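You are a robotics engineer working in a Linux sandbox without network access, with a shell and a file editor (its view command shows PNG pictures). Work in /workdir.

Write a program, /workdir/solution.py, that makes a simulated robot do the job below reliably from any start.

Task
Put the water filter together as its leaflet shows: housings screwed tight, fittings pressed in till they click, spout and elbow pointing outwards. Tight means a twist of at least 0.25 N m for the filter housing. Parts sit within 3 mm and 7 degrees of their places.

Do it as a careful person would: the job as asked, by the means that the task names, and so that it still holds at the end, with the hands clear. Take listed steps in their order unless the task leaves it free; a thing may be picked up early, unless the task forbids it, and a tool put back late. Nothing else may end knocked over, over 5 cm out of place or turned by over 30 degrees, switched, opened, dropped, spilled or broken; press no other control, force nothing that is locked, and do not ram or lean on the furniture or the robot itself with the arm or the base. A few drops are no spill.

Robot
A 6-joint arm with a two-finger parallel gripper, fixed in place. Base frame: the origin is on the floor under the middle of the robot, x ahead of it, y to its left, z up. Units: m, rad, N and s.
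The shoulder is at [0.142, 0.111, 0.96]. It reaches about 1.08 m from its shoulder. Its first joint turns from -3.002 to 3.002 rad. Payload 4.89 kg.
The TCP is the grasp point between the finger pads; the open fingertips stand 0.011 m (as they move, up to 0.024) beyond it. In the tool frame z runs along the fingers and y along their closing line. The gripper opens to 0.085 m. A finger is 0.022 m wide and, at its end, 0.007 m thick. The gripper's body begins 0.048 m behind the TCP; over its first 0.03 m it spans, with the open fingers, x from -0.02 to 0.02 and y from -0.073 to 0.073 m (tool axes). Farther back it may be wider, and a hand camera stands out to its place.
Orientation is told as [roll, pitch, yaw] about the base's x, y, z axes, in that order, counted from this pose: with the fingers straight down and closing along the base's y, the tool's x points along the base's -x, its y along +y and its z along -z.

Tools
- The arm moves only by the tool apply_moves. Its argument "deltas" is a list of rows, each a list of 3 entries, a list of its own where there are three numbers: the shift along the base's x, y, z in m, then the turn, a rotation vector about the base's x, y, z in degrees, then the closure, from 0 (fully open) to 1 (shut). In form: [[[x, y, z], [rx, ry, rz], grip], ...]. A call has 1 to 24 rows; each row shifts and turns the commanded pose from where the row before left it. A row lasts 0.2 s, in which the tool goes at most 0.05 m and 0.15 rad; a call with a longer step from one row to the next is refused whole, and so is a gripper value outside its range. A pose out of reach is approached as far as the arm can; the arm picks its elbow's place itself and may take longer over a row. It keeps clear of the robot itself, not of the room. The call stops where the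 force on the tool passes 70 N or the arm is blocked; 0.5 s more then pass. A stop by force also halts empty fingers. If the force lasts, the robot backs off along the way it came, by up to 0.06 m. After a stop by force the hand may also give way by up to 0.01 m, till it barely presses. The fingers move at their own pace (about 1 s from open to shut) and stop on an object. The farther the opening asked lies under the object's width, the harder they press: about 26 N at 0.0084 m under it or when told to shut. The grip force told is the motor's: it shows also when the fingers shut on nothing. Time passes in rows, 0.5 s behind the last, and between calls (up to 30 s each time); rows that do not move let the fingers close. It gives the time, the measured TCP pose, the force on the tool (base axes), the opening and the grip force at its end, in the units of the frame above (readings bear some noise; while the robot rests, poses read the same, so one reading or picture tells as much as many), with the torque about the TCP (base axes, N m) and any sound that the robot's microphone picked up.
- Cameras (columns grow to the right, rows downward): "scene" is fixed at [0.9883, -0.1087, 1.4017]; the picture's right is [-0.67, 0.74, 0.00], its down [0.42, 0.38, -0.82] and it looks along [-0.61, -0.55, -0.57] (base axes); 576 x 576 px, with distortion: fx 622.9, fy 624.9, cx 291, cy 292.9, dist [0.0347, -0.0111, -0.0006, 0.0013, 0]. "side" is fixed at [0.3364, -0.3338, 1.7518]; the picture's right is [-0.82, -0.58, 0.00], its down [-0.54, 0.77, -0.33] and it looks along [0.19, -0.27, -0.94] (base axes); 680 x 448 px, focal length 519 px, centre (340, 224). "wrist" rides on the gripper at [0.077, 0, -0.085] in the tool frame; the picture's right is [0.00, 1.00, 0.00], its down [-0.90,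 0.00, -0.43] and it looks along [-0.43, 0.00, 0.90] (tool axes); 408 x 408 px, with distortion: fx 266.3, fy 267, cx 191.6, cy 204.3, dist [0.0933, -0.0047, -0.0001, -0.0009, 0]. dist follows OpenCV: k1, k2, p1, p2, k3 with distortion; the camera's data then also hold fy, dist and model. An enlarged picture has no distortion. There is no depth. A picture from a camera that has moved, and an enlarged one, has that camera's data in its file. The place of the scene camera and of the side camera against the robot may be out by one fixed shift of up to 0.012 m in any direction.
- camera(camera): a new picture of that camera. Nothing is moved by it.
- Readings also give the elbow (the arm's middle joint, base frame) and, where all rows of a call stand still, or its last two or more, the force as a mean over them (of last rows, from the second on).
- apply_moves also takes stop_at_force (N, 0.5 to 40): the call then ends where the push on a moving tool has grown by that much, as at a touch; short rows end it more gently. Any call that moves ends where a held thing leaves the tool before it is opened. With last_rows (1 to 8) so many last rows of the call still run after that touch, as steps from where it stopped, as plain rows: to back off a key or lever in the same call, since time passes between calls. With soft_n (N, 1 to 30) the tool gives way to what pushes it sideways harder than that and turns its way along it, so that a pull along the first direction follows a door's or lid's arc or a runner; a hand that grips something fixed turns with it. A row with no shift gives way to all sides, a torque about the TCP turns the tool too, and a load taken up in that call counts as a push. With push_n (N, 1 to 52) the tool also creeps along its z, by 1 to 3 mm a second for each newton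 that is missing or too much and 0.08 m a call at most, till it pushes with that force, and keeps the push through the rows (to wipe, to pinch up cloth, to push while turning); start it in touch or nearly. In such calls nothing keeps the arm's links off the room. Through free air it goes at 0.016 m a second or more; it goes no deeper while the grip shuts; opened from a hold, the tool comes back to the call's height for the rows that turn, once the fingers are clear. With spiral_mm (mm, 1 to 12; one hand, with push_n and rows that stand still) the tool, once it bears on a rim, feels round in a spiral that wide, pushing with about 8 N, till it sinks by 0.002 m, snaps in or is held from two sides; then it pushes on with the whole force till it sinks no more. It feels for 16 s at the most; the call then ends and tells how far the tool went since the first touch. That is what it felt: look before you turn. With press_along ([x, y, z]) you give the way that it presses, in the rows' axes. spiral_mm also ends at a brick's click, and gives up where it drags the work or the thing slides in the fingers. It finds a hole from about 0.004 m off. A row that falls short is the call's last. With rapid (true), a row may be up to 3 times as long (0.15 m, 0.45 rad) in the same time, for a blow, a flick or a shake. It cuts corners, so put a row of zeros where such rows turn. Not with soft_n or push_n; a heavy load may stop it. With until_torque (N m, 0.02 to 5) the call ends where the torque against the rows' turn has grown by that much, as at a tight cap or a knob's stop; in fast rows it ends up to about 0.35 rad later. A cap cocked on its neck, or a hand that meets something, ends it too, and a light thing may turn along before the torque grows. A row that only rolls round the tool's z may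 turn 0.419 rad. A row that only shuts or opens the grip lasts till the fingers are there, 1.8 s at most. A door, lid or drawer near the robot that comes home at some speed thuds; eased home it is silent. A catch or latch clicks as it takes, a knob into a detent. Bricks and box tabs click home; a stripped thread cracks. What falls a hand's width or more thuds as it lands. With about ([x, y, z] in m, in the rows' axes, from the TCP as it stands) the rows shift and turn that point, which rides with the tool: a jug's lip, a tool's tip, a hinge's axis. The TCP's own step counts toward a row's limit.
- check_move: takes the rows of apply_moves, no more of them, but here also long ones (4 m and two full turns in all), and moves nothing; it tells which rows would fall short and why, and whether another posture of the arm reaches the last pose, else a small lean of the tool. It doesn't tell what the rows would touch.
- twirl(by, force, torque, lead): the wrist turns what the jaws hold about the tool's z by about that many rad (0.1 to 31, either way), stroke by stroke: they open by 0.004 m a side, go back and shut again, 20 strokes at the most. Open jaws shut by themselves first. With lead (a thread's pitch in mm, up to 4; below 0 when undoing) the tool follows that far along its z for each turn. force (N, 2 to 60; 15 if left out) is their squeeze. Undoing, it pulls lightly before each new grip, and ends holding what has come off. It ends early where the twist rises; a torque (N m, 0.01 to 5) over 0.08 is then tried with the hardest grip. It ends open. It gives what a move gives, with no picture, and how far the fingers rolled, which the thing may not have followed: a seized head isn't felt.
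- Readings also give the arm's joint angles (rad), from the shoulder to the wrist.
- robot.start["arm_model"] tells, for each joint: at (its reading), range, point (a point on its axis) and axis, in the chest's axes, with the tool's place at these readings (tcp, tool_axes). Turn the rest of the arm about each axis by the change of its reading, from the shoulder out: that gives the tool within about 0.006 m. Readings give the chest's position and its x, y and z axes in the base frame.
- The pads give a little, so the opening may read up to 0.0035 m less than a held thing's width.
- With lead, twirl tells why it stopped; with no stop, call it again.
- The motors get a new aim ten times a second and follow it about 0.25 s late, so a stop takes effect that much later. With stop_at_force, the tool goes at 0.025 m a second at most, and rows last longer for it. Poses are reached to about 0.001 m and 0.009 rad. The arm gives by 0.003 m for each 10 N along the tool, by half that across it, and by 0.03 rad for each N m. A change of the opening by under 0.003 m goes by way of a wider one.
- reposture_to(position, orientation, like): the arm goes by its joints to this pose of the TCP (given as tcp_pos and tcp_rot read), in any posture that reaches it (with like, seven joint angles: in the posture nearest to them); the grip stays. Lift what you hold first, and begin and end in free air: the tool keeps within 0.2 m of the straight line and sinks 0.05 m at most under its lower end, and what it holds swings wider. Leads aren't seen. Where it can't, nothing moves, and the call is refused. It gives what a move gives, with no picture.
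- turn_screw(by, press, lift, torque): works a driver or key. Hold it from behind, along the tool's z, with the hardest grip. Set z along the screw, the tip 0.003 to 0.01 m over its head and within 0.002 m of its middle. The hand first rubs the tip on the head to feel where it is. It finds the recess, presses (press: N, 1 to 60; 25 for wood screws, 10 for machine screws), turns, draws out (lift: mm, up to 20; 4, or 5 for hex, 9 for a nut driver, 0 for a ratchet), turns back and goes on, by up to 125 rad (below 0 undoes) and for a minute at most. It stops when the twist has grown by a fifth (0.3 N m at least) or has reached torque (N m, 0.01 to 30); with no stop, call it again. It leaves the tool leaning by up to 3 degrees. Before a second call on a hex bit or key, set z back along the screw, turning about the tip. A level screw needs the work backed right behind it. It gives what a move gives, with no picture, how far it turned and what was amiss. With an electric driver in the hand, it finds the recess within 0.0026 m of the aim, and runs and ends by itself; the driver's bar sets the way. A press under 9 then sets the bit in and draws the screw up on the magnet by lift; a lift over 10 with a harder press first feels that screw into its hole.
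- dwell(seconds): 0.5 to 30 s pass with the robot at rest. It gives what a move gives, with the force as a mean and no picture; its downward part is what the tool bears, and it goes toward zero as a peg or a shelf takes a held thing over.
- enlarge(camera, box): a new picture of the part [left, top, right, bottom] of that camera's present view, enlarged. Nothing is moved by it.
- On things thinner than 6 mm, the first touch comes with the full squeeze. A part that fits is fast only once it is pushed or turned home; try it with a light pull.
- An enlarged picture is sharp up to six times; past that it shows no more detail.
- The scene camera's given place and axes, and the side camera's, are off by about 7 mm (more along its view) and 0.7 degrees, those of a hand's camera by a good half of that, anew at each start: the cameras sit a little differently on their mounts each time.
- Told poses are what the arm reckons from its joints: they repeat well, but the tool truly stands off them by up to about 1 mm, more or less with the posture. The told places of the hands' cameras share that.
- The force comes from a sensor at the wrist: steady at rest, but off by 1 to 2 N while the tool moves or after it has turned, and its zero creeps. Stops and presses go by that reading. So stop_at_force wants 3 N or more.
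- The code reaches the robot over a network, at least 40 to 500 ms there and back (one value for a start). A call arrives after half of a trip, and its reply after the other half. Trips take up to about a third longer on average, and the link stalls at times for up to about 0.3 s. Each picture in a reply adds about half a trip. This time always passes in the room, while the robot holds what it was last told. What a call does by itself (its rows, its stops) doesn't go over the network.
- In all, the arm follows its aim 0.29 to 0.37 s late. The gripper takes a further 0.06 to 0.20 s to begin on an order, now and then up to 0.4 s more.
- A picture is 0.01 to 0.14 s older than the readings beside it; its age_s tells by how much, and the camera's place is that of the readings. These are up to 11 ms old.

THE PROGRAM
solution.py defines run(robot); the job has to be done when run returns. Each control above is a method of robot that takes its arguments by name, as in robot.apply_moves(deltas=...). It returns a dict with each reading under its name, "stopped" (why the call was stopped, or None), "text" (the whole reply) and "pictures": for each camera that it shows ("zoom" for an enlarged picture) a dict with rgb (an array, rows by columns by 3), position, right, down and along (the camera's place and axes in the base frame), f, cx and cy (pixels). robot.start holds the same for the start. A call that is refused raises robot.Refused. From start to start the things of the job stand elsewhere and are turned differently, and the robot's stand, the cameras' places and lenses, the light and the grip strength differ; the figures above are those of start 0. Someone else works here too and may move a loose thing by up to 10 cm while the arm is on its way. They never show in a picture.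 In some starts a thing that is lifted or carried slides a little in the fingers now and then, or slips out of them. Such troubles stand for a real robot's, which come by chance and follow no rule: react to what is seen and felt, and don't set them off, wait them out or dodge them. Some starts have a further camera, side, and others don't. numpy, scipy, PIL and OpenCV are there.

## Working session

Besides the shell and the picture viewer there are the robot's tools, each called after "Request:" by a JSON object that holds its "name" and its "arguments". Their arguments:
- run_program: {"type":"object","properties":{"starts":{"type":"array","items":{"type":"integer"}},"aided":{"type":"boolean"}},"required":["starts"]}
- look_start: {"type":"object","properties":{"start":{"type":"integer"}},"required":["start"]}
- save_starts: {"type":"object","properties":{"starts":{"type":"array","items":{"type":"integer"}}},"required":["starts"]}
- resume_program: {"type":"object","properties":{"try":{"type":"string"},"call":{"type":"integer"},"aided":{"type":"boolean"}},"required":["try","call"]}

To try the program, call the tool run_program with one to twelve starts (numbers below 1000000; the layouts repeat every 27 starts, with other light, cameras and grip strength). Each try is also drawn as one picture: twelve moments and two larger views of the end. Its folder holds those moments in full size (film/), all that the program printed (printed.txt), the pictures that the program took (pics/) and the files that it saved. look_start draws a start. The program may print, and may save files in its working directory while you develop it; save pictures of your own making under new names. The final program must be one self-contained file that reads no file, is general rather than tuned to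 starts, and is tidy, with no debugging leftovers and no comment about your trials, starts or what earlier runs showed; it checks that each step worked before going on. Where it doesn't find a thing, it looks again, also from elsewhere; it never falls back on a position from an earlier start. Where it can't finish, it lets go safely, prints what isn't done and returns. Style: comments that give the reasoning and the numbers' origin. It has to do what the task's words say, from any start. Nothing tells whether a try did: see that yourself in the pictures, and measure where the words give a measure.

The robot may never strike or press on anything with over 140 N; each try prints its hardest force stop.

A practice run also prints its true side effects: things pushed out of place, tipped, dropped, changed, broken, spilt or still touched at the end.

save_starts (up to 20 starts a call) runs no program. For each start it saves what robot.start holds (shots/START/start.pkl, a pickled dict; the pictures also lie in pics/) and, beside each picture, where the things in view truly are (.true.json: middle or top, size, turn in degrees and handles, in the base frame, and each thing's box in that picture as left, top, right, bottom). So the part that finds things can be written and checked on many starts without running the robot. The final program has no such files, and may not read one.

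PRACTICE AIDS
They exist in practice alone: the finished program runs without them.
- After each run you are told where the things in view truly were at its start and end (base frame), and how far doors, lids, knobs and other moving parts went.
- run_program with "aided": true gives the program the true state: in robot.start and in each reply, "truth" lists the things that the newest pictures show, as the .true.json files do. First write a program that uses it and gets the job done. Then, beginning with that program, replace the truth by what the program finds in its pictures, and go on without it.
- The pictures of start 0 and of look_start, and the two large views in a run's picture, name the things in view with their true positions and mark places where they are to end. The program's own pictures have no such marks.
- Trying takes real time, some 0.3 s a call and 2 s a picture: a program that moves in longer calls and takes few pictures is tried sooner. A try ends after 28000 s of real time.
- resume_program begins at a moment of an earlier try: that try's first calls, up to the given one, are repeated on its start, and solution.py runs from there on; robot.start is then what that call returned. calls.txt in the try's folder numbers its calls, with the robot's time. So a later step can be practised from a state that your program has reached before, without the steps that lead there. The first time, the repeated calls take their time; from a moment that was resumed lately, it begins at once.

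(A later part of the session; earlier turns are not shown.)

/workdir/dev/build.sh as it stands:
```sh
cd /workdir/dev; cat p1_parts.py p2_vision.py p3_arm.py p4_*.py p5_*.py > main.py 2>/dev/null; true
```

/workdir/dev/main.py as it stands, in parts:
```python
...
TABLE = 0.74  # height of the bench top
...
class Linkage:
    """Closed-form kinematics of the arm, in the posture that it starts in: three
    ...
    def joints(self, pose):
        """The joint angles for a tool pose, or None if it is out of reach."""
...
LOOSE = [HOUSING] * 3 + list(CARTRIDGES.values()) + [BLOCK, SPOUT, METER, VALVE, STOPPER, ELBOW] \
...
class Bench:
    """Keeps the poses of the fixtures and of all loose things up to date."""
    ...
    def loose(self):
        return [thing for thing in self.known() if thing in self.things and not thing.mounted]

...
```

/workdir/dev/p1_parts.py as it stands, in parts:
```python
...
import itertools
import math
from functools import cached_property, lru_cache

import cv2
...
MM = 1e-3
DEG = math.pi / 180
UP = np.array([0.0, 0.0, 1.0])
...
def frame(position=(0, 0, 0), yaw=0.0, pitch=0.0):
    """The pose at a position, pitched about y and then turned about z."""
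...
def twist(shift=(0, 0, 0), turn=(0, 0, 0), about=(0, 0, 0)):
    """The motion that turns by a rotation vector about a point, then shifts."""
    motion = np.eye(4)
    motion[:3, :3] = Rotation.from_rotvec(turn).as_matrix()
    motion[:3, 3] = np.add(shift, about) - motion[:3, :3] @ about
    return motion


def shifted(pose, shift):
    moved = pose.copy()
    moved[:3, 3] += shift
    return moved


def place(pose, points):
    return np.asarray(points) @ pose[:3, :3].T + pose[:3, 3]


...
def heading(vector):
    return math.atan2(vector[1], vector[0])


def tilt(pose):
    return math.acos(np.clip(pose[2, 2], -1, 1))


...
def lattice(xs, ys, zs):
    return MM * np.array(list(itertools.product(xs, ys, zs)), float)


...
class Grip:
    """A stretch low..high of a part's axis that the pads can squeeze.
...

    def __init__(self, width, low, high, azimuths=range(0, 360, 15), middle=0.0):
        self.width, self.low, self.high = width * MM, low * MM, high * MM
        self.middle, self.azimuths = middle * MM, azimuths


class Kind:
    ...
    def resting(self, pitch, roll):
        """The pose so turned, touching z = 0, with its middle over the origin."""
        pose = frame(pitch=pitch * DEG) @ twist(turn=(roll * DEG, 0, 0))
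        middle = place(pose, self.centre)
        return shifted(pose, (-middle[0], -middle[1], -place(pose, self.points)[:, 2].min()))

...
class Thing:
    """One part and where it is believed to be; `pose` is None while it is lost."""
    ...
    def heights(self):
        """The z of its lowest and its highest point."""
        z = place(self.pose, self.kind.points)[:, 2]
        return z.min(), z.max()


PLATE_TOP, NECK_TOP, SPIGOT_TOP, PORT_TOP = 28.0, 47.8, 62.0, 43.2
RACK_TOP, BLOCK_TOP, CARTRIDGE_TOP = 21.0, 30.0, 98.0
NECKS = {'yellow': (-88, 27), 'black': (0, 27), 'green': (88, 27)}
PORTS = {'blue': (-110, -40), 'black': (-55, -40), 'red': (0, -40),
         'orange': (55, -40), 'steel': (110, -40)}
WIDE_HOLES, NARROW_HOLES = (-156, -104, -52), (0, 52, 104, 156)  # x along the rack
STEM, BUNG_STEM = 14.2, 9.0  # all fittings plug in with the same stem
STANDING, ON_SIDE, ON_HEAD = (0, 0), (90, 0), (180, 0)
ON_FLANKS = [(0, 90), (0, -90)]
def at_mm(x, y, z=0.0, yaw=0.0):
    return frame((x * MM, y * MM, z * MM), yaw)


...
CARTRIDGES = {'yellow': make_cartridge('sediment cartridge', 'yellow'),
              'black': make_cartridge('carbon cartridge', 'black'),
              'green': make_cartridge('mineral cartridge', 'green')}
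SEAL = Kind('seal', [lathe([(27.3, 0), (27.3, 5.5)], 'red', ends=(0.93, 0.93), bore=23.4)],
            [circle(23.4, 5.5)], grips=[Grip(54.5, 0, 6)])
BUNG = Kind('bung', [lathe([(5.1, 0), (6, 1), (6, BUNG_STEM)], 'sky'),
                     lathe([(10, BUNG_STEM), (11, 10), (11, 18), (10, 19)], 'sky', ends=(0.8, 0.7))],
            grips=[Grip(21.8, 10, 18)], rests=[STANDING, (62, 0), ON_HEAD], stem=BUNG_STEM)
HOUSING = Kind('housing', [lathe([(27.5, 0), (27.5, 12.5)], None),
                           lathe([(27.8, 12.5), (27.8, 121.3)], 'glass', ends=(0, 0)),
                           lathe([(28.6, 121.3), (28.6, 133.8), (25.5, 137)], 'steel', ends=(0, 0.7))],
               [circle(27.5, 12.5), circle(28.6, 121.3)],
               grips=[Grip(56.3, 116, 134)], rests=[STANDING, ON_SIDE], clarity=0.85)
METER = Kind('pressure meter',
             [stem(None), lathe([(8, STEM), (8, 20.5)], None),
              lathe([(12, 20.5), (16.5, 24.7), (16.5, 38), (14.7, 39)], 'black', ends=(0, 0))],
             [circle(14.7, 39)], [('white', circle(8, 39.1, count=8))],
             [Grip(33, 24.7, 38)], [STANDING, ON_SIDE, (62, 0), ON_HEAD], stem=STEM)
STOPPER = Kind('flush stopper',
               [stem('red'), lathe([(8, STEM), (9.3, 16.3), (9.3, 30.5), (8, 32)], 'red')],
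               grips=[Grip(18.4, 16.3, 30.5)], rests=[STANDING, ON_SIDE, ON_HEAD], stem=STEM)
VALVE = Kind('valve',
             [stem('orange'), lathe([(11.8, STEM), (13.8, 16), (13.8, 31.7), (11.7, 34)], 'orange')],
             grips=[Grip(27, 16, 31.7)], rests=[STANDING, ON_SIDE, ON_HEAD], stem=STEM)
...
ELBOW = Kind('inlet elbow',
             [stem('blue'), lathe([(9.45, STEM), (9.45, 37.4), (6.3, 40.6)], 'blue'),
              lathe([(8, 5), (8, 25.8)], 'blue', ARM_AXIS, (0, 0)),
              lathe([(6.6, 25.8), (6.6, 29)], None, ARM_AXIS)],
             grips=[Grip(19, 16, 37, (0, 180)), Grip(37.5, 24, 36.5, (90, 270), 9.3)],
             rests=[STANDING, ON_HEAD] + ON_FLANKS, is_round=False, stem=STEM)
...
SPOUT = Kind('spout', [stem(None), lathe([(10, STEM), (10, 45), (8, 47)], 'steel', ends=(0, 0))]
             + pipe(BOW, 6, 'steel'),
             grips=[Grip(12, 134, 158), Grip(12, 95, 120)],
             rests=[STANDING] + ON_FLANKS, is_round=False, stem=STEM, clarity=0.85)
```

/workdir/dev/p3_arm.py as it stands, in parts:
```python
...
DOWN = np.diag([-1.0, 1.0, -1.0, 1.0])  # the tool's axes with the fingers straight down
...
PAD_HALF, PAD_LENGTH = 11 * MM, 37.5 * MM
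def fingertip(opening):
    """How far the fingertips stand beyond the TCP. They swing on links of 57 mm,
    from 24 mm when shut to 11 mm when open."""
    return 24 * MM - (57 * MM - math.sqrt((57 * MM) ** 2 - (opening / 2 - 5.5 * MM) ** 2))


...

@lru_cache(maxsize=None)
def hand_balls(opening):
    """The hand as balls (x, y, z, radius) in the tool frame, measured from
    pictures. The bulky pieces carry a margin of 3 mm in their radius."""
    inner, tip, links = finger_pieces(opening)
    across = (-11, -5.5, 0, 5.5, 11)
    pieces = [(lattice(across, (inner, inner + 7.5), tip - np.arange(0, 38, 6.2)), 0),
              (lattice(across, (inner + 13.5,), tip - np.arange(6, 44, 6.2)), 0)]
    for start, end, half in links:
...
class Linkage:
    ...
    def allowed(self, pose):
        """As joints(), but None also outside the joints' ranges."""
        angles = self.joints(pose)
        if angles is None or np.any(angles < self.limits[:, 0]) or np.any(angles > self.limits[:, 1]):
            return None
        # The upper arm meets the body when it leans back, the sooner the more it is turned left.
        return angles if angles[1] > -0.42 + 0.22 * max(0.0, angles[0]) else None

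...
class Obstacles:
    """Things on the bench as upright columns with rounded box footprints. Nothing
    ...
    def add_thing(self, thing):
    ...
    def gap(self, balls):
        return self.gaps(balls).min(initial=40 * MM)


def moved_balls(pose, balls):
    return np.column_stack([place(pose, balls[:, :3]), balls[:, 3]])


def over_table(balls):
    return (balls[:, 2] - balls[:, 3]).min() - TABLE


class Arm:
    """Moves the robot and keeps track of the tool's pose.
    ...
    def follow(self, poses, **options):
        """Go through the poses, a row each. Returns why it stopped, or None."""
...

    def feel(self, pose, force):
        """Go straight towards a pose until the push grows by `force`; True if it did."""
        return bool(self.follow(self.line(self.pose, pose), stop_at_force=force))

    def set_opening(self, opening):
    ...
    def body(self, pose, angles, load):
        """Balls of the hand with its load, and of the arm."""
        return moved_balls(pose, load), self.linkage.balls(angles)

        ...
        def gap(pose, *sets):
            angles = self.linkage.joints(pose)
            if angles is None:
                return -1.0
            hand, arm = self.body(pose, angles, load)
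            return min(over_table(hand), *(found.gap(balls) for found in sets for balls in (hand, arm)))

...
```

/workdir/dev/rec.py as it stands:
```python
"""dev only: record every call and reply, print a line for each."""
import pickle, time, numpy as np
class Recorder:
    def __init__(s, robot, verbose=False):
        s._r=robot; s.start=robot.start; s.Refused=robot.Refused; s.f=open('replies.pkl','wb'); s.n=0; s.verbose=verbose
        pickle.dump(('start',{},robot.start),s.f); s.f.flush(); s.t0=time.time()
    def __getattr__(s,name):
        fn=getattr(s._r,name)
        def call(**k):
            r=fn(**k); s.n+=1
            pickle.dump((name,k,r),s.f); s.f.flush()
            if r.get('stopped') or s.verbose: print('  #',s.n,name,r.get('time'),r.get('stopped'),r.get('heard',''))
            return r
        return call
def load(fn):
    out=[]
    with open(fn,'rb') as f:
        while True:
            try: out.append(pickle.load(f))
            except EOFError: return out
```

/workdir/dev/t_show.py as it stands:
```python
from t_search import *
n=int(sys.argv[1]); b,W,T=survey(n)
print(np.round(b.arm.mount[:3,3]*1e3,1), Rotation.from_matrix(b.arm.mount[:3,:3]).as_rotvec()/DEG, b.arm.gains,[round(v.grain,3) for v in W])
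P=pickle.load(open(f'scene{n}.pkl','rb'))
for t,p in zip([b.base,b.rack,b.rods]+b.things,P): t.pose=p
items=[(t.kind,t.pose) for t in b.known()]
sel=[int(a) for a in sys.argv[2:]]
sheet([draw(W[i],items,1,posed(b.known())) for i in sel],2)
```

```bash
cd /workdir/dev; cat > p4_b_plan.py <<'EOF'


# --------------------------------------------------------------------------
# Planning: how to hold a part so that it can be both taken and set down
# --------------------------------------------------------------------------

# The hand always comes and goes straight down and up, so only the poses at the two
# ends need checking. The arm is true to about 1 mm, and a fitted pose to 1 mm more.
SIDE_GAP, FLOOR_GAP = 2.5 * MM, 1.2 * MM
PLAYS = (6 * MM, 3.5 * MM)  # between each open pad and the part: roomy, or tight
LEANS = sorted({sign * lean for sign in (1, -1)
                for lean in (0, 8, 15, 22, 30, 38, 45, 53, 60, 75, 90, 105, 120, 128, 135, 150, 165, 180)})
Hold = namedtuple('Hold', 'grip tool middle family cost')
Transfer = namedtuple('Transfer', 'cost hold play source seat')


class Seat:
    """A place for a part, at `offset` in a fixture's frame. The part has to go in
    by `depth` (mm) against up to `force`, and is looked at from the heights `stations`.
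    It may point any way unless it is `aimed`."""

    def __init__(self, fixture, offset, depth=0.0, force=4.0, stations=(), aimed=False):
        self.fixture, self.offset, self.force, self.aimed = fixture, offset, force, aimed
        self.depth = depth * MM
        self.stations = [height * MM for height in (*stations, depth + 8)]

    @property
    def pose(self):
        return self.fixture.pose @ self.offset

    def poses(self, kind):
        """All the poses that would do for a part."""
        if self.aimed or kind.is_round and tilt(self.pose) < 0.1:
            return likenesses(kind, self.pose)
        about = place(self.pose, (0, 0, 0) if tilt(self.pose) < 0.1 else kind.centre)
        return [pose for yaw in range(0, 360, 15)
                for pose in likenesses(kind, twist(turn=yaw * DEG * UP, about=about) @ self.pose)]


def likenesses(kind, pose):
    """A pose and its turns about a round part's axis, as far as the fingers, which
    close along the part's y, stay about level."""
    if not kind.is_round:
        return [pose]
    if abs(pose[2, 2]) > 0.95:
        return [pose @ frame(yaw=yaw * DEG) for yaw in range(0, 360, 15)]
    level = heading(pose[2, :2])
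    return [pose @ frame(yaw=level), pose @ frame(yaw=level + math.pi)]


def floor_under(kind, pose):
    """The height that the fingertips have to keep above. A stem may be in a hole."""
    return place(pose, kind.points)[:, 2].min() + (kind.stem if tilt(pose) < 0.2 else 0.0)


@lru_cache(maxsize=None)
def holds(kind):
    """All ways to hold a part. The tool leans about its closing line, and the middle
    of the grip lies on the pads, `aside` of their centre line and `depth` from their tips."""
    found = []
    for number, grip in enumerate(kind.grips):
        line = np.linspace((grip.middle, 0, grip.low), (grip.middle, 0, grip.high), 25)
        length, middle, tip = grip.high - grip.low, line.mean(axis=0), fingertip(grip.width)
        for azimuth, lean in itertools.product(grip.azimuths, LEANS):
            turned = frame(yaw=azimuth * DEG, pitch=lean * DEG) @ DOWN
            for aside, depth in itertools.product(np.array([0, -4, 4, -7, 7]) * MM,
                                                  np.array([0, 1.5, 3, 4.5, 6, 8, 11, 15]) * MM):
                tool = shifted(turned, middle - turned[:3, :3] @ (aside, 0, tip - depth))
                x, _, z = ((line - tool[:3, 3]) @ tool[:3, :3]).T
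                contact = length * np.mean((np.abs(x) < PAD_HALF) & (z < tip) & (z > tip - PAD_LENGTH))
                if contact > 3.4 * MM:
                    # A long line of contact, well inside the pads, keeps a part from tipping or dropping.
                    cost = (1.5 * (1 - contact / length) + 0.03 * abs(aside) / MM
                            + 0.02 * max(0.0, 8 - depth / MM) + 0.3 * number)
                    found.append(Hold(grip, tool, middle, (number, azimuth, lean), cost))
    return found


def lean_cost(lean):
    return 0.4 * lean + 0.8 * lean ** 2


def least_lean(kind, poses, most):
    """For each hold, the least lean of the tool among the part's poses at which the
    fingertips stay off the floor; infinite if there is none up to `most`."""
    tools = np.array([hold.tool for hold in holds(kind)])
    widths = np.array([hold.grip.width for hold in holds(kind)])
    tips = np.array([fingertip(width) for width in widths])
    least = np.full(len(tools), np.inf)
    for height_row, floor in {(tuple(pose[2].round(4)), round(floor_under(kind, pose), 4)) for pose in poses}:
        x, y, z, height = (np.array(height_row) @ tools).T
        lowest = height + z * tips - np.abs(x) * PAD_HALF - np.abs(y) * (widths / 2 + 7.5 * MM)
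        lean = np.arccos(np.clip(-z, -1, 1))
        least = np.where((lowest > floor + FLOOR_GAP) & (lean < most), np.minimum(least, lean), least)
    return least


class Planner:
    """Chooses grasps and places. Its costs are in arbitrary units; 1 is about a lean
    of 50 degrees, or a neighbour that is barely missed."""

    def __init__(self, bench):
        self.bench, self.arm = bench, bench.arm

    def strain(self, tool, grip, play, obstacles, headroom):
        """The cost of a tool pose, with the fingers both open and shut; infinite
        where it, or the pose `headroom` above it, cannot be had."""
        linkage = self.arm.linkage
        angles = linkage.allowed(tool)
        if angles is None or linkage.allowed(shifted(tool, headroom * UP)) is None:
            return math.inf
        hand, arm = self.arm.body(tool, angles, sweep(grip.width, play))
        if min(over_table(hand) - FLOOR_GAP + 0.1 * MM, over_table(arm)) < 0:
            return math.inf
        hand[:, 2] += SIDE_GAP - FLOOR_GAP + 0.1 * MM
        gaps = np.minimum(obstacles.gaps(hand), obstacles.gaps(arm))
        if gaps.min(initial=1) < SIDE_GAP:
            return math.inf
        return (lean_cost(tilt(tool @ DOWN)) + np.sum(np.maximum(0, 1 - gaps / (15 * MM)) ** 2)
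                + max(0.0, 0.6 - angles[2]) + 0.02 * abs(angles[5]))

    def best_pose(self, thing, poses, hold, play, obstacles, headroom):
        """(cost, pose) of the easiest among a part's poses for a hold."""
        best = (math.inf, None)
        hand = hand_balls(round(hold.grip.width + 2 * play, 3))
        costs = [self.strain(pose @ hold.tool, hold.grip, play, obstacles, headroom) for pose in poses]
        for index in np.argsort(costs)[:6]:
            if costs[index] < best[0]:
                itself = Obstacles()
                itself.add_thing(Thing(thing.kind, poses[index]))
                if itself.gap(moved_balls(poses[index] @ hold.tool, hand)) > 1 * MM:
                    best = (costs[index], poses[index])
        return best

    def transfer(self, thing, seat, source=None, without=(), leans=LEANS):
        """The best Transfer of a thing (as if at `source`) to a seat, or None."""
        kind = thing.kind
        sources, targets = likenesses(kind, thing.pose if source is None else source), seat.poses(kind)
        obstacles = self.bench.obstacles([thing, *without])
        bounds = (np.array([hold.cost for hold in holds(kind)])
                  + lean_cost(least_lean(kind, sources, 62 * DEG)) + lean_cost(least_lean(kind, targets, 93 * DEG)))
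        best, tried = Transfer(math.inf, None, None, None, seat), Counter()
        for index in np.argsort(bounds):
            hold = holds(kind)[index]
            if bounds[index] >= best.cost:
                break
            tried[hold.family] += 1
            if tried[hold.family] > 2 or hold.family[2] not in leans:
                continue
            for extra, play in zip((0, 0.5), PLAYS):
                taking, start = self.best_pose(thing, sources, hold, play, obstacles, 30 * MM)
                if hold.cost + extra + taking < best.cost:
                    setting, _ = self.best_pose(thing, targets, hold, PLAYS[-1], obstacles, seat.stations[0])
                    if hold.cost + extra + taking + setting < best.cost:
                        best = Transfer(hold.cost + extra + taking + setting, hold, play, start, seat)
        return best if best.hold else None

    def free_spots(self, thing, near, count=3):
        """Roomy spots on the mat, not too far from `near`, in the rack's frame."""
        rack, obstacles = self.bench.rack.pose, self.bench.obstacles([thing])
        ranked = []
        for spot in lattice(range(-250, 251, 20), range(50, 331, 20), (0,)):
            there = place(rack, spot)
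            room = obstacles.gap(np.array([[*there, thing.kind.radius + 10 * MM]]))
            reach = norm((there - self.arm.linkage.shoulder)[:2])
            if room > -5 * MM:
                ranked.append((norm((there - near)[:2]) - 10 * room + 3 * max(0.0, reach - 0.7), *spot))
        spots = []
        for _, *spot in sorted(ranked):
            if len(spots) < count and all(norm(np.subtract(spot, other)) > 70 * MM for other in spots):
                spots.append(spot)
        return spots

    def stands(self, thing):
        """Seats where a part can stand upright for a while. The rack has holes for the
        parts with a stem, and the spout has its block."""
        bench, kind = self.bench, thing.kind
        if not kind.stem:
            return [Seat(bench.rack, frame(spot)) for spot in self.free_spots(thing, bench.base.centre)]
        sink = kind.stem / MM
        seats = [Seat(bench.rack, at_mm(x, 0, RACK_TOP - sink), sink, 6)
                 for x in (WIDE_HOLES if kind is BUNG else NARROW_HOLES)]
        if kind is SPOUT and bench.block.pose is not None:
            seats.append(Seat(bench.block, at_mm(0, 0, BLOCK_TOP - sink), sink, 6))
        obstacles = bench.obstacles([thing, bench.rack, bench.block])
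        return [seat for seat in seats if obstacles.gap(np.array([[*seat.pose[:3, 3], 30 * MM]])) > 0]

    def beds(self, thing):
        """Seats where a part can lie on its side."""
        kind = thing.kind
        return [Seat(self.bench.rack, frame(spot) @ kind.resting(*rest))
                for spot in self.free_spots(thing, self.bench.base.centre)
                for rest in ([ON_SIDE] if kind.is_round else ON_FLANKS) if kind is not SEAL]

    def cheapest(self, thing, seats, goal=None):
        """The best Transfer to one of the seats; with a goal, counting the Transfer
        from there to the goal too. None if there is none."""
        options = sorted(filter(None, (self.transfer(thing, seat) for seat in seats)),
                         key=lambda option: option.cost)
        if goal is None:
            return options[0] if options else None
        for option in options:
            _, rest = self.best_pose(thing, option.seat.poses(thing.kind), option.hold, PLAYS[-1],
                                     self.bench.obstacles([thing]), option.seat.stations[0])
            onward = self.transfer(thing, goal, rest)
            if onward:
                return option._replace(cost=option.cost + onward.cost)
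        return None

    def towards(self, thing, seat):
        """The next Transfer on a part's way to its seat: straight there if that is
        easy, else to a stand for a new grip, and from upside down first on its side."""
        direct = self.transfer(thing, seat)
        if direct and direct.cost < 3:
            return direct
        detour = self.cheapest(thing, self.stands(thing), seat)
        if direct and (not detour or direct.cost < detour.cost + 0.5):
            return direct
        return detour or (self.cheapest(thing, self.beds(thing)) if abs(thing.pose[2, 2]) > 0.8 else None)

    def aside(self, thing):
        """A Transfer that gets a part out of the way, or None."""
        return self.cheapest(thing, self.stands(thing)) or self.cheapest(thing, self.beds(thing))

    def neighbours(self, thing, spot):
        """The other loose parts within the hand's width of a spot, nearest first."""
        near = [(norm((other.centre - spot)[:2]), index, other) for index, other in enumerate(self.bench.loose())
                if other is not thing and other.kind.grips]
        return [other for distance, _, other in sorted(near) if distance < 0.13]

    def on_top(self, thing, pose):
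        """The loose parts that lie on or over a part at that pose."""
        found = []
        for other in self.neighbours(thing, pose[:3, 3]):
            column = Obstacles()
            column.add_thing(other)
            if other.heights[1] > pose[2, 3] and column.gap(moved_balls(pose, thing.kind.balls)) < -1.5 * MM:
                found.append(other)
        return found
EOF
python - <<'EOF'
import re
s=open('p1_parts.py').read()
s=s.replace("import math\n","import math\nfrom collections import Counter, namedtuple\n")
s=s.replace("azimuths=range(0, 360, 15), middle=0.0","azimuths=(0,), middle=0.0")
s=s.replace("grips=[Grip(12, 134, 158), Grip(12, 95, 120)],","grips=[Grip(12, low, low + 24, (0, 30, 150, 180, 210, 330)) for low in (134, 95)],")
open('p1_parts.py','w').write(s)
s=open('p3_arm.py').read()
s=s.replace('''@lru_cache(maxsize=None)
def hand_solids(opening):''','''@lru_cache(maxsize=None)
def sweep(width, play):
    """The hand's balls both when it grips that width and when it is open by the play."""
    return np.unique(np.vstack([hand_balls(width), hand_balls(width + 2 * play)]), axis=0)


@lru_cache(maxsize=None)
def hand_solids(opening):''')
s=s.replace('''    def feel(self, pose, force):
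        """Go straight towards a pose until the push grows by `force`; True if it did."""
        return bool(self.follow(self.line(self.pose, pose), stop_at_force=force))
''','''    def feel(self, pose, force, stride=2 * MM):
        """Go straight towards a pose until the push grows by `force`; True if it did.
        The arm stops 0.25 s late, which adds about 4 N for each millimetre of stride."""
        return bool(self.follow(self.line(self.pose, pose, stride) + [pose] * 2, stop_at_force=force))
''')
open('p3_arm.py','w').write(s)
EOF
cat > t_plan.py <<'EOF'
"""kinematic dry run of the planner on stored scenes"""
from t_search import *
def bench_of(n):
    class R: start=pickle.load(open(f'/workdir/shots/{n}/start.pkl','rb'))
    b=Bench(Arm(R())); b.surveyed=True
    for t,p in zip([b.base,b.rack,b.rods]+b.things,pickle.load(open(f'/workdir/dev/scene{n}.pkl','rb'))): t.pose=p
    return b
if __name__=='__main__':
  for n in map(int,sys.argv[1:]):
    b=bench_of(n); P=Planner(b); out=[]; t00=time.time()
    for kind,seat in steps(b):
        c=[t for t in b.loose() if t.kind is kind]
        if not c: out.append('none:'+kind.name); continue
        t=c[0]; s=kind.name.split()[-1][:4]+':'
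        if P.on_top(t,t.pose): s+='UNDER '
        for k in range(4):
            t0=time.time(); m=P.towards(t,seat)
            if m is None: s+='FAIL'; t.pose=seat.pose; break
            c,p=P.best_pose(t,m.seat.poses(kind),m.hold,PLAYS[-1],b.obstacles([t]),m.seat.stations[0])
            s+='%.1f(%d,%d%s)'%(m.cost,tilt(m.source@m.hold.tool@DOWN)/DEG+.5,tilt(p@m.hold.tool@DOWN)/DEG+.5,'t' if m.play<.005 else '')
            if time.time()-t0>4: s+='[%ds]'%(time.time()-t0)
            t.pose=p
            if m.seat is seat: break
            s+='>'
        if kind is HOUSING and not P.transfer(t,seat,leans=(0,)): s+='NOVERT'
        t.mounted=True; out.append(s)
    print(n,'%ds'%(time.time()-t00),' '.join(out),flush=True)
EOF
cat > p5_job.py <<'EOF'


# --------------------------------------------------------------------------
# The job
# --------------------------------------------------------------------------

HOUSING_FOOT = 35.0  # height on the base when tight; it meets its thread 6 mm higher


def steps(bench):
    """(kind, seat) of all parts in the order of the leaflet."""
    base = bench.base
    for x, y in NECKS.values():
        yield SEAL, Seat(base, at_mm(x, y, PLATE_TOP), NECK_TOP - PLATE_TOP, 4)
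    for paint, (x, y) in NECKS.items():
        yield CARTRIDGES[paint], Seat(base, at_mm(x, y, NECK_TOP), SPIGOT_TOP - NECK_TOP, 6)
    for paint in NECKS:
        cartridge = bench.things[LOOSE.index(CARTRIDGES[paint])]
        yield BUNG, Seat(cartridge, at_mm(0, 0, CARTRIDGE_TOP - BUNG_STEM), BUNG_STEM, 8)
    for x, y in NECKS.values():
        yield HOUSING, Seat(base, at_mm(x, y, HOUSING_FOOT + 6), NECK_TOP - HOUSING_FOOT - 6, 4, (125,))
    # The spout's port is at the base's +x end and the elbow's at its -x end.
    for kind, paint, yaw in ((METER, 'black', None), (STOPPER, 'red', None), (VALVE, 'orange', None),
                             (SPOUT, 'steel', 0.0), (ELBOW, 'blue', math.pi)):
        yield kind, Seat(base, at_mm(*PORTS[paint], PORT_TOP - STEM, yaw or 0.0), STEM, 10, aimed=yaw is not None)
EOF
sh build.sh; export OMP_NUM_THREADS=1; (timeout 500 python t_plan.py 0 1 2 3 5 6 > /tmp/a.txt 2>&1 & timeout 500 python t_plan.py 8 9 10 11 14 15 > /tmp/b.txt 2>&1; wait); cat /tmp/a.txt /tmp/b.txt
```

```text
0 5s seal:2.2(0,0) seal:1.6(0,0) seal:1.7(0,0) cart:0.0(0,0) cart:0.3(15,15) cart:0.0(0,0) bung:FAIL bung:1.8(8,8) bung:1.7(8,8) hous:0.0(0,0) hous:0.0(0,0) hous:0.0(0,0) mete:0.4(15,15) stop:1.7(22,22) valv:1.1(15,15) spou:FAIL elbo:FAIL
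1 3s seal:1.6(0,0) seal:1.6(0,0) seal:1.6(0,0) cart:0.0(0,0) cart:0.0(0,0) cart:0.0(0,0) bung:0.9(0,0) bung:1.0(0,0) bung:1.0(0,0) hous:0.0(0,0) hous:0.0(0,0) hous:0.0(0,0) mete:0.4(15,15) stop:1.6(22,22) valv:1.0(8,8) spou:FAIL elbo:FAIL
2 5s seal:FAIL seal:1.6(0,0) seal:1.6(0,0) cart:0.1(8,8) cart:0.0(0,0) cart:0.0(0,0) bung:1.2(0,0) bung:0.9(0,0) bung:1.7(8,8) hous:0.0(0,0) hous:0.0(0,0) hous:0.0(0,0) mete:0.4(15,15) stop:1.9(22,22) valv:1.0(15,15) spou:FAIL elbo:4.8(30,60)>2.3(22,22)
3 4s seal:1.7(0,0) seal:1.6(0,0) seal:1.6(0,0) cart:0.3(15,15) cart:0.0(0,0) cart:0.0(0,0) bung:0.9(0,0) bung:0.9(0,0) bung:0.9(0,0) hous:0.0(0,0) hous:0.0(0,0) hous:0.0(0,0) mete:0.4(15,15) stop:1.6(22,22) valv:1.1(15,15) spou:FAIL elbo:FAIL
5 3s seal:UNDER FAIL seal:1.6(0,0) seal:1.6(0,0) cart:0.0(0,0) cart:0.0(0,0) cart:0.0(0,0) bung:FAIL bung:1.0(0,0) bung:1.0(0,0) hous:0.0(0,0) hous:0.0(0,0) hous:0.0(0,0) mete:0.4(15,15) stop:1.6(22,22) valv:1.1(15,15) spou:0.4(9,8) elbo:FAIL
6 7s seal:1.6(0,0) seal:1.6(0,0) seal:1.6(0,0) cart:0.0(0,0) cart:1.9(38,38) cart:0.0(0,0) bung:3.1(60,30)>FAIL bung:1.6(0,0) bung:1.5(0,0) hous:0.0(0,0) hous:0.0(0,0) hous:0.0(0,0) mete:0.4(15,15) stop:1.5(22,22) valv:1.0(8,8) spou:FAIL elbo:4.9(30,60)>2.3(22,22)
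8 6s seal:1.6(0,0) seal:1.6(0,0) seal:1.6(0,0) cart:0.0(0,0) cart:0.3(15,15) cart:0.0(0,0) bung:0.9(0,0) bung:0.9(0,0) bung:1.6(8,8) hous:0.0(0,0) hous:0.0(0,0) hous:0.0(0,0) mete:0.4(15,15) stop:3.3(45,45) valv:1.6(15,15) spou:0.1(1,0) elbo:FAIL
9 3s seal:1.9(0,0) seal:1.7(0,0) seal:1.6(0,0) cart:0.0(0,0) cart:0.0(0,0) cart:0.0(0,0) bung:1.0(0,0) bung:0.9(0,0) bung:1.2(0,0) hous:0.0(0,0) hous:0.0(0,0) hous:0.0(0,0) mete:0.7(15,15) stop:1.7(22,22) valv:0.9(8,8) spou:0.1(1,0) elbo:FAIL
10 3s seal:UNDER 1.7(0,0) seal:FAIL seal:1.7(0,0) cart:0.6(22,22) cart:0.1(8,8) cart:0.0(0,0) bung:FAIL bung:1.0(0,0) bung:0.9(0,0) hous:0.0(0,0) hous:0.0(0,0) none:housing mete:0.4(15,15) stop:1.5(22,22) valv:0.8(8,8) spou:FAIL elbo:FAIL
11 4s seal:FAIL seal:1.8(0,0) seal:1.8(0,0) cart:0.1(0,0) cart:0.1(0,0) cart:0.2(8,8) bung:1.0(0,0) bung:0.9(0,0) bung:1.2(0,0) hous:0.0(0,0) hous:0.0(0,0) hous:0.0(0,0) mete:0.9(15,15) stop:1.5(22,22) valv:FAIL spou:FAIL elbo:FAIL
14 3s seal:FAIL seal:FAIL seal:FAIL cart:0.0(0,0) cart:0.0(0,0) cart:0.1(8,8) bung:1.6(8,8) bung:0.9(0,0) bung:1.1(0,0) hous:0.0(0,0) hous:0.0(0,0) hous:0.2(8,8)NOVERT mete:0.4(15,15) stop:1.6(22,22) valv:1.0(8,8) spou:1.5(38,38) elbo:FAIL
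15 4s seal:1.7(0,0) seal:1.6(0,0) seal:1.6(0,0) cart:0.0(0,0) cart:0.3(15,15) cart:0.0(0,0) bung:1.0(0,0) bung:3.5(60,30)>FAIL bung:0.9(0,0) hous:0.0(0,0) hous:0.0(0,0) hous:0.0(0,0) mete:0.4(15,15) stop:1.6(22,22) valv:1.1(15,15) spou:FAIL elbo:FAIL
```

```bash
cd /workdir/dev; cat > t_why.py <<'EOF'
from t_plan import *
def why(P,t,poses,most,head,play=PLAYS[-1]):
    kind=t.kind; b=P.bench; ob=b.obstacles([t]); L=least_lean(kind,poses,most); res={}
    fam={}
    for h,l in zip(holds(kind),L):
        if np.isfinite(l): fam.setdefault(h.family,[]).append(h)
    for f,hs in fam.items():
        h=min(hs,key=lambda h:h.cost); c=Counter()
        for p in poses:
            tool=p@h.tool; a=P.arm.linkage.allowed(tool)
            if a is None: c['reach']+=1; continue
            if P.arm.linkage.allowed(shifted(tool,head*UP)) is None: c['head']+=1; continue
            hand,arm=P.arm.body(tool,a,sweep(h.grip.width,play))
            if over_table(hand)<FLOOR_GAP-1e-4: c['table']+=1; continue
            if over_table(arm)<0: c['armtable']+=1; continue
            hand[:,2]+=SIDE_GAP-FLOOR_GAP+1e-4
            g1,g2=ob.gaps(hand),ob.gaps(arm); g=np.minimum(g1,g2); i=np.argmin(g)
            if g[i]<SIDE_GAP: c[('arm-' if g2[i]<g1[i] else '')+(ob.owners[i].kind.name.split()[-1] if ob.owners[i] else 'furn')]+=1; continue
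            it=Obstacles(); it.add_thing(Thing(kind,p)); gi=it.gap(moved_balls(tool,hand_balls(round(h.grip.width+2*play,3))))
            c['OK' if gi>.001 else 'itself']+=1
        res[f]=dict(c)
    return res
if __name__=='__main__':
  for arg in sys.argv[1:]:
    n,name,idx=arg.split(':'); b=bench_of(int(n)); P=Planner(b); k=0
    for kind,seat in steps(b):
        c=[t for t in b.loose() if t.kind is kind]
        if not c: continue
        t=c[0]
        if name in kind.name:
            if k==int(idx):
                print(arg,'dist %.3f'%norm((t.centre-P.arm.linkage.shoulder)[:2]),'tilt',round(tilt(t.pose)/DEG),'rack',np.round(place(inv(b.rack.pose),t.centre)*1e3))
                print(' pick',why(P,t,likenesses(kind,t.pose),62*DEG,.03)); print(' put',why(P,t,seat.poses(kind),93*DEG,seat.stations[0])); break
            k+=1
        t.pose=seat.pose; t.mounted=True
EOF
OMP_NUM_THREADS=1 python t_why.py 2:seal:0 14:seal:0 14:seal:1 14:seal:2 11:seal:0 10:seal:1 0:bung:0 11:valve:0 | sed "s/'//g; s/(0, 0, //g" | cut -c1-900
```

```text
2:seal:0 dist 0.942 tilt 0 rack [-60. 342.   3.]
 pick {0): {reach: 24}}
 put {0): {OK: 23, reach: 1}}
14:seal:0 dist 0.906 tilt 0 rack [198. 396.   3.]
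 pick {0): {furn: 22, reach: 2}}
 put {0): {OK: 23, reach: 1}}
14:seal:1 dist 0.982 tilt 0 rack [-273.  238.    3.]
 pick {0): {reach: 24}}
 put {0): {OK: 23, reach: 1}}
14:seal:2 dist 0.966 tilt 0 rack [-118.  333.    3.]
 pick {0): {reach: 24}}
 put {0): {OK: 23, reach: 1}}
11:seal:0 dist 0.958 tilt 0 rack [-121.  340.    3.]
 pick {0): {reach: 24}}
 put {0): {OK: 23, reach: 1}}
10:seal:1 dist 0.937 tilt 0 rack [-91. 316.   3.]
 pick {0): {reach: 24}}
 put {0): {OK: 23, reach: 1}}
0:bung:0 dist 0.925 tilt 180 rack [-91. 332.   9.]
 pick {-180): {reach: 24}, -165): {spout: 6, OK: 4, reach: 14}, -150): {OK: 2, arm-cartridge: 5, reach: 14, spout: 2, furn: 1}, -135): {arm-housing: 4, reach: 15, arm-cartridge: 4, furn: 1}, -128): {arm-housing: 4, reach: 15, arm-cartridge: 4, furn: 1}, -120): {arm-housing: 3, armtable: 2, reach: 15, cartridge: 1, arm-cartridge: 2, furn: 1}, 120): {reach: 13, table: 11}, 128): {reach: 13, table: 11}, 135): {reach: 13, furn: 1, arm-housing: 5, arm-cartridge: 5}, 150): {reach: 13, furn: 1, OK: 2, arm-cartridge: 6, spout: 2}, 165): {reach: 13, OK: 8, spout: 3}, 180): {reach: 24}}
 put {-60): {housing: 4, OK: 12, reach: 6, head: 1, cartridge: 1}, -53): {OK: 18, reach: 6}, -45): {OK: 20, reach: 4}, -38): {OK: 22, reach: 2}, -30): {OK: 23, reach: 1}, -22): {OK: 23, reach: 1}, -15): {OK: 23, reach: 1}, -8): {OK: 23, reach: 1}, 0): {OK: 23, reach: 1}, 8): {OK: 23, reach: 1}, 15): {OK: 23, reach: 1}, 22): {OK: 23, reach: 1}, 30): {OK: 23, reach: 1}, 38): {OK: 23, reach: 1}, 45): {OK: 19, reach: 5}, 53): {OK: 17, reach: 7}, 60): {OK: 16, reach: 7, head: 1}}
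11:valve:0 dist 0.673 tilt 180 rack [422. 233.  17.]
 pick {-180): {furn: 23, reach: 1}, -165): {furn: 23, reach: 1}, -150): {reach: 6, furn: 18}, -135): {reach: 9, arm-furn: 5, furn: 10}, -128): {reach: 9, arm-furn: 4, furn: 11}, -120): {reach: 13, armtable: 2, arm-furn: 1, furn: 8}, 120): {table: 12, reach: 12}, 128): {table: 13, reach: 11}, 135): {furn: 8, reach: 10, arm-furn: 6}, 150): {furn: 17, reach: 7}, 165): {furn: 23, reach: 1}, 180): {furn: 23, reach: 1}}
 put {-90): {reach: 18, table: 6}, -75): {table: 13, reach: 11}, -60): {housing: 8, stopper: 2, OK: 5, arm-furn: 4, reach: 5}, -53): {housing: 10, stopper: 1, OK: 6, arm-furn: 3, reach: 4}, -45): {housing: 11, OK: 7, arm-furn: 3, reach: 3}, -38): {housing: 14, OK: 8, reach: 2}, -30): {housing: 16, OK: 7, reach: 1}, -22): {housing: 16, OK: 7, reach: 1}, -15): {housing: 18, OK: 5, reach: 1}, -8): {housing: 21, OK: 2, reach: 1}, 0): {housing: 23, reach: 1}, 8): {housing: 23, reach: 1}, 15): {housing: 23, reach: 1}, 22): {housing: 21, reach: 1, OK: 2}, 30): {housing: 17, OK: 6, reach: 1}, 38): {housing: 16, OK: 7, reach: 1}, 45): {housing: 14, OK: 6, reach: 1, arm-furn: 3}, 53): {housing: 11, reach: 4, stopper: 1, OK: 5, arm-furn: 3}, 60): {arm-furn: 4, housing: 7, reach: 6, meter: 1, stopper: 2, OK: 4}, 75): {reach: 14, housing: 4, meter: 1, stopper: 1, armtable: 4}, 90): {reach: 20, table:
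```

```bash
cd /workdir/dev; python - <<'EOF'
from tools import *
import glob
for n in range(17):
    s=pickle.load(open(f'/workdir/shots/{n}/start.pkl','rb')); L=Linkage(s)
    T={}
    for f in glob.glob(f'/workdir/shots/{n}/pics/*.true.json'):
        j=json.load(open(f)); j=j if isinstance(j,list) else j.get('things',j)
        for x in j:
            if x['name']=='filter base': T=x
    c=T.get('centre') or T.get('middle'); B=frame((c[0],c[1],TABLE),T.get('yaw',T.get('turn'))*DEG)
    out=[]
    for x,y in NECKS.values():
        p=B@at_mm(x,y,35+125); tool=frame(p[:3,3])@DOWN; a=L.joints(tool)
        out.append('%.3f/%s'%(norm((p[:3,3]-L.shoulder)[:2]),'--' if a is None else '%.2f'%a[2]))
    print(n,np.round(L.shoulder,3),out,np.round(s['tcp_pos'],2))
EOF
OMP_NUM_THREADS=1 python t_why.py 1:spout:0 0:spout:0 1:elbow:0 | sed "s/'//g; s/(0, //g" | cut -c1-1200
```

```text
0 [0.06 0.   0.96] ['0.709/1.41', '0.750/1.25', '0.800/1.03'] [ 0.59 -0.22  1.06]
1 [ 0.06 -0.    0.96] ['0.793/1.06', '0.731/1.32', '0.676/1.53'] [0.47 0.36 1.07]
2 [0.06 0.   0.96] ['0.826/0.89', '0.779/1.12', '0.739/1.29'] [ 0.34 -0.5   1.02]
3 [0.06 0.   0.96] ['0.619/1.71', '0.664/1.57', '0.717/1.38'] [ 0.   -0.61  1.06]
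4 [0.06 0.   0.96] ['0.779/1.12', '0.716/1.38', '0.658/1.59'] [0.42 0.17 1.05]
5 [ 0.06 -0.    0.96] ['0.586/1.81', '0.645/1.63', '0.710/1.40'] [0.52 0.03 1.08]
6 [0.06 0.   0.96] ['0.812/0.96', '0.761/1.20', '0.717/1.38'] [ 0.43 -0.27  1.02]
7 [ 0.06 -0.    0.96] ['0.735/1.31', '0.687/1.49', '0.647/1.62'] [ 0.06 -0.55  0.99]
8 [0.06 0.   0.96] ['0.603/1.76', '0.662/1.57', '0.727/1.34'] [0.2  0.39 1.05]
9 [0.06 0.   0.96] ['0.601/1.77', '0.585/1.82', '0.581/1.83'] [ 0.34 -0.44  1.08]
10 [0.06 0.   0.96] ['0.817/0.94', '0.772/1.15', '0.735/1.31'] [ 0.38 -0.51  1.02]
11 [0.06 0.   0.96] ['0.821/0.92', '0.774/1.15', '0.735/1.31'] [-0.04 -0.56  1.04]
12 [ 0.06 -0.    0.96] ['0.743/1.28', '0.682/1.50', '0.628/1.68'] [0.56 0.07 1.09]
13 [0.06 0.   0.96] ['0.776/1.14', '0.711/1.40', '0.652/1.61'] [0.55 0.13 1.04]
14 [0.06 0.   0.96] ['0.709/1.41', '0.795/1.05', '0.881/0.50'] [ 0.02 -0.45  1.08]
15 [ 0.06 -0.    0.96] ['0.797/1.04', '0.748/1.25', '0.707/1.41'] [ 0.51 -0.07  1.03]
16 [ 0.06 -0.    0.96] ['0.777/1.13', '0.715/1.39', '0.658/1.59'] [0.61 0.12 1.07]
1:spout:0 dist 0.969 tilt 1 rack [-225.  318.  109.]
 pick {0, -60): {reach: 1}, 0, -53): {reach: 1}, 0, -45): {reach: 1}, 0, -38): {reach: 1}, 0, -30): {reach: 1}, 0, -22): {reach: 1}, 0, -15): {reach: 1}, 0, -8): {reach: 1}, 0, 0): {reach: 1}, 0, 8): {reach: 1}, 0, 15): {reach: 1}, 0, 22): {reach: 1}, 0, 30): {reach: 1}, 0, 38): {itself: 1}, 0, 45): {itself: 1}, 0, 53): {itself: 1}, 0, 60): {itself: 1}, 30, -60): {reach: 1}, 30, -53): {reach: 1}, 30, -45): {reach: 1}, 30, -38): {reach: 1}, 30, -30): {reach: 1}, 30, -22): {reach: 1}, 30, -15): {reach: 1}, 30, -8): {reach: 1}, 30, 0): {reach: 1}, 30, 8): {reach: 1}, 30, 15): {reach: 1}, 30, 22): {reach: 1}, 30, 30): {reach: 1}, 30, 38): {reach: 1}, 30, 45): {reach: 1}, 30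, 53): {reach: 1}, 30, 60): {reach: 1}, 150, -60): {arm-housing: 1}, 150, -53): {arm-housing: 1}, 150, -45): {itself: 1}, 150, -38): {itself: 1}, 150, -30): {itself: 1}, 150, -22): {itself: 1}, 150, -15): {reach: 1}, 150, -8): {reach: 1}, 150, 0): {reach: 1}, 150, 8): {reach: 1}, 150, 15): {reach: 1}, 150, 22): {reach: 1}, 150, 30): {reach: 1}, 150, 38): {reach: 1}, 150, 45): {reach: 1}, 150, 53): {reach: 1}, 150, 60): {reach: 1}, 180, -60): {itself: 1}, 180, -53): {itself: 1}, 180, -45): {itself: 1}, 180, -38): {its
 put {0, -90): {reach: 1}, 0, -75): {OK: 1}, 0, -60): {OK: 1}, 0, -53): {OK: 1}, 0, -45): {OK: 1}, 0, -38): {OK: 1}, 0, -30): {OK: 1}, 0, -22): {OK: 1}, 0, -15): {OK: 1}, 0, -8): {OK: 1}, 0, 0): {itself: 1}, 0, 8): {itself: 1}, 0, 15): {itself: 1}, 0, 22): {itself: 1}, 0, 30): {itself: 1}, 0, 38): {itself: 1}, 0, 45): {itself: 1}, 0, 53): {itself: 1}, 0, 60): {itself: 1}, 0, 75): {reach: 1}, 0, 90): {reach: 1}, 30, -90): {reach: 1}, 30, -75): {itself: 1}, 30, -60): {itself: 1}, 30, -53): {itself: 1}, 30, -45): {itself: 1}, 30, -38): {itself: 1}, 30, -30): {itself: 1}, 30, -22): {itself: 1}, 30, -15): {itself: 1}, 30, -8): {itself: 1}, 30, 0): {itself: 1}, 30, 8): {itself: 1}, 30, 15): {itself: 1}, 30, 22): {itself: 1}, 30, 30): {itself: 1}, 30, 38): {itself: 1}, 30, 45): {itself: 1}, 30, 53): {itself: 1}, 30, 60): {itself: 1}, 30, 75): {itself: 1}, 30, 90): {itself: 1}, 150, -90): {reach: 1}, 150, -75): {arm-furn: 1}, 150, -60): {itself: 1}, 150, -53): {itself: 1}, 150, -45): {itself: 1}, 150, -38): {itself: 1}, 150, -30): {itself: 1}, 150, -22): {itself: 1}, 150, -15): {itself: 1}, 150, -8): {itself: 1}, 150, 0): {itself: 1}, 150, 8): {itself: 1}, 150, 15): {itself: 1}, 150, 22): 
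0:spout:0 dist 0.977 tilt 1 rack [-183.  339.  109.]
 pick {0, -60): {reach: 1}, 0, -53): {reach: 1}, 0, -45): {reach: 1}, 0, -38): {reach: 1}, 0, -30): {reach: 1}, 0, -22): {reach: 1}, 0, -15): {reach: 1}, 0, -8): {reach: 1}, 0, 0): {reach: 1}, 0, 8): {reach: 1}, 0, 15): {reach: 1}, 0, 22): {reach: 1}, 0, 30): {reach: 1}, 0, 38): {reach: 1}, 0, 45): {reach: 1}, 0, 53): {reach: 1}, 0, 60): {reach: 1}, 30, -60): {reach: 1}, 30, -53): {reach: 1}, 30, -45): {reach: 1}, 30, -38): {reach: 1}, 30, -30): {reach: 1}, 30, -22): {reach: 1}, 30, -15): {reach: 1}, 30, -8): {reach: 1}, 30, 0): {reach: 1}, 30, 8): {reach: 1}, 30, 15): {reach: 1}, 30, 22): {reach: 1}, 30, 30): {reach: 1}, 30, 38): {reach: 1}, 30, 45): {reach: 1}, 30, 53): {reach: 1}, 30, 60): {reach: 1}, 150, -60): {arm-housing: 1}, 150, -53): {itself: 1}, 150, -45): {itself: 1}, 150, -38): {itself: 1}, 150, -30): {itself: 1}, 150, -22): {reach: 1}, 150, -15): {reach: 1}, 150, -8): {reach: 1}, 150, 0): {reach: 1}, 150, 8): {reach: 1}, 150, 15): {reach: 1}, 150, 22): {reach: 1}, 150, 30): {reach: 1}, 150, 38): {reach: 1}, 150, 45): {reach: 1}, 150, 53): {reach: 1}, 150, 60): {reach: 1}, 180, -60): {reach: 1}, 180, -53): {reach: 1}, 180, -45): {reach: 1}, 180, -38): {reach: 1}, 180, 
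 put {0, -90): {reach: 1}, 0, -75): {reach: 1}, 0, -60): {OK: 1}, 0, -53): {OK: 1}, 0, -45): {OK: 1}, 0, -38): {OK: 1}, 0, -30): {OK: 1}, 0, -22): {OK: 1}, 0, -15): {OK: 1}, 0, -8): {OK: 1}, 0, 0): {itself: 1}, 0, 8): {itself: 1}, 0, 15): {reach: 1}, 0, 22): {reach: 1}, 0, 30): {reach: 1}, 0, 38): {reach: 1}, 0, 45): {reach: 1}, 0, 53): {reach: 1}, 0, 60): {reach: 1}, 0, 75): {reach: 1}, 0, 90): {reach: 1}, 30, -90): {reach: 1}, 30, -75): {reach: 1}, 30, -60): {itself: 1}, 30, -53): {itself: 1}, 30, -45): {itself: 1}, 30, -38): {itself: 1}, 30, -30): {itself: 1}, 30, -22): {itself: 1}, 30, -15): {itself: 1}, 30, -8): {itself: 1}, 30, 0): {itself: 1}, 30, 8): {itself: 1}, 30, 15): {itself: 1}, 30, 22): {itself: 1}, 30, 30): {itself: 1}, 30, 38): {itself: 1}, 30, 45): {itself: 1}, 30, 53): {head: 1}, 30, 60): {reach: 1}, 30, 75): {reach: 1}, 30, 90): {reach: 1}, 150, -90): {reach: 1}, 150, -75): {reach: 1}, 150, -60): {reach: 1}, 150, -53): {reach: 1}, 150, -45): {reach: 1}, 150, -38): {reach: 1}, 150, -30): {reach: 1}, 150, -22): {reach: 1}, 150, -15): {reach: 1}, 150, -8): {reach: 1}, 150, 0): {itself: 1}, 150, 8): {itself: 1}, 150, 15): {itself: 1}, 150, 22): {itself: 1}, 150, 30)
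1:elbow:0 dist 0.655 tilt 90 rack [-96. -48.   9.]
 pick {(1, 90, -150): {table: 1}, (1, 90, -135): {rack: 1}, (1, 90, -128): {rack: 1}, (1, 90, -120): {rack: 1}, (1, 90, -105): {rack: 1}, (1, 90, -90): {rack: 1}, (1, 90, -75): {rack: 1}, (1, 90, -60): {rack: 1}, (1, 90, -53): {rack: 1}, (1, 90, -45): {rack: 1}, (1, 90, -38): {rack: 1}, (1, 90, -30): {rack: 1}, (1, 270, 30): {reach: 1}, (1, 270, 38): {table: 1}, (1, 270, 45): {rack: 1}, (1, 270, 53): {rack: 1}, (1, 270, 60): {rack: 1}, (1, 270, 75): {rack: 1}, (1, 270, 90): {rack: 1}, (1, 270, 105): {rack: 1}, (1, 270, 120): {rack: 1}, (1, 270, 128): {rack: 1}, (1, 270, 135): {rack: 1}, (1, 270, 150): {armtable: 1}}
 put {0, -90): {table: 1}, 0, -75): {table: 1}, 0, -60): {arm-spout: 1}, 0, -53): {arm-spout: 1}, 0, -45): {arm-spout: 1}, 0, -38): {arm-spout: 1}, 0, -30): {housing: 1}, 0, -22): {housing: 1}, 0, -15): {housing: 1}, 0, -8): {housing: 1}, 0, 0): {housing: 1}, 0, 8): {housing: 1}, 0, 15): {housing: 1}, 0, 22): {OK: 1}, 0, 30): {OK: 1}, 0, 38): {OK: 1}, 0, 45): {reach: 1}, 0, 53): {reach: 1}, 0, 60): {reach: 1}, 0, 75): {reach: 1}, 0, 90): {reach: 1}, 180, -90): {reach: 1}, 180, -75): {reach: 1}, 180, -60): {reach: 1}, 180, -53): {reach: 1}, 180, -45): {reach: 1}, 180, -38): {OK: 1}, 180, -30): {OK: 1}, 180, -22): {OK: 1}, 180, -15): {housing: 1}, 180, -8): {housing: 1}, 180, 0): {housing: 1}, 180, 8): {housing: 1}, 180, 15): {housing: 1}, 180, 22): {housing: 1}, 180, 30): {housing: 1}, 180, 38): {arm-spout: 1}, 180, 45): {arm-spout: 1}, 180, 53): {arm-spout: 1}, 180, 60): {arm-spout: 1}, 180, 75): {armtable: 1}, 180, 90): {reach: 1}, (1, 90, -90): {reach: 1}, (1, 90, -75): {reach: 1}, (1, 90, -60): {reach: 1}, (1, 90, -53): {reach: 1}, (1, 90, -45): {head: 1}, (1, 90, -38): {housing: 1}, (1, 90, -30): {housing: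 1}, (1, 90, -22): {housing: 1}, (1, 90, -15): {housing: 1}, (1, 90, -8):
```

```bash
cd /workdir/dev; OMP_NUM_THREADS=1 python t_show.py 14 3 4 5 0 >/dev/null; python -c "
import cv2; im=cv2.imread('/workdir/m.png'); cv2.imwrite('/workdir/m.png',cv2.resize(im,None,fx=.75,fy=.75,interpolation=cv2.INTER_AREA))"
```

```text
(no output)
```

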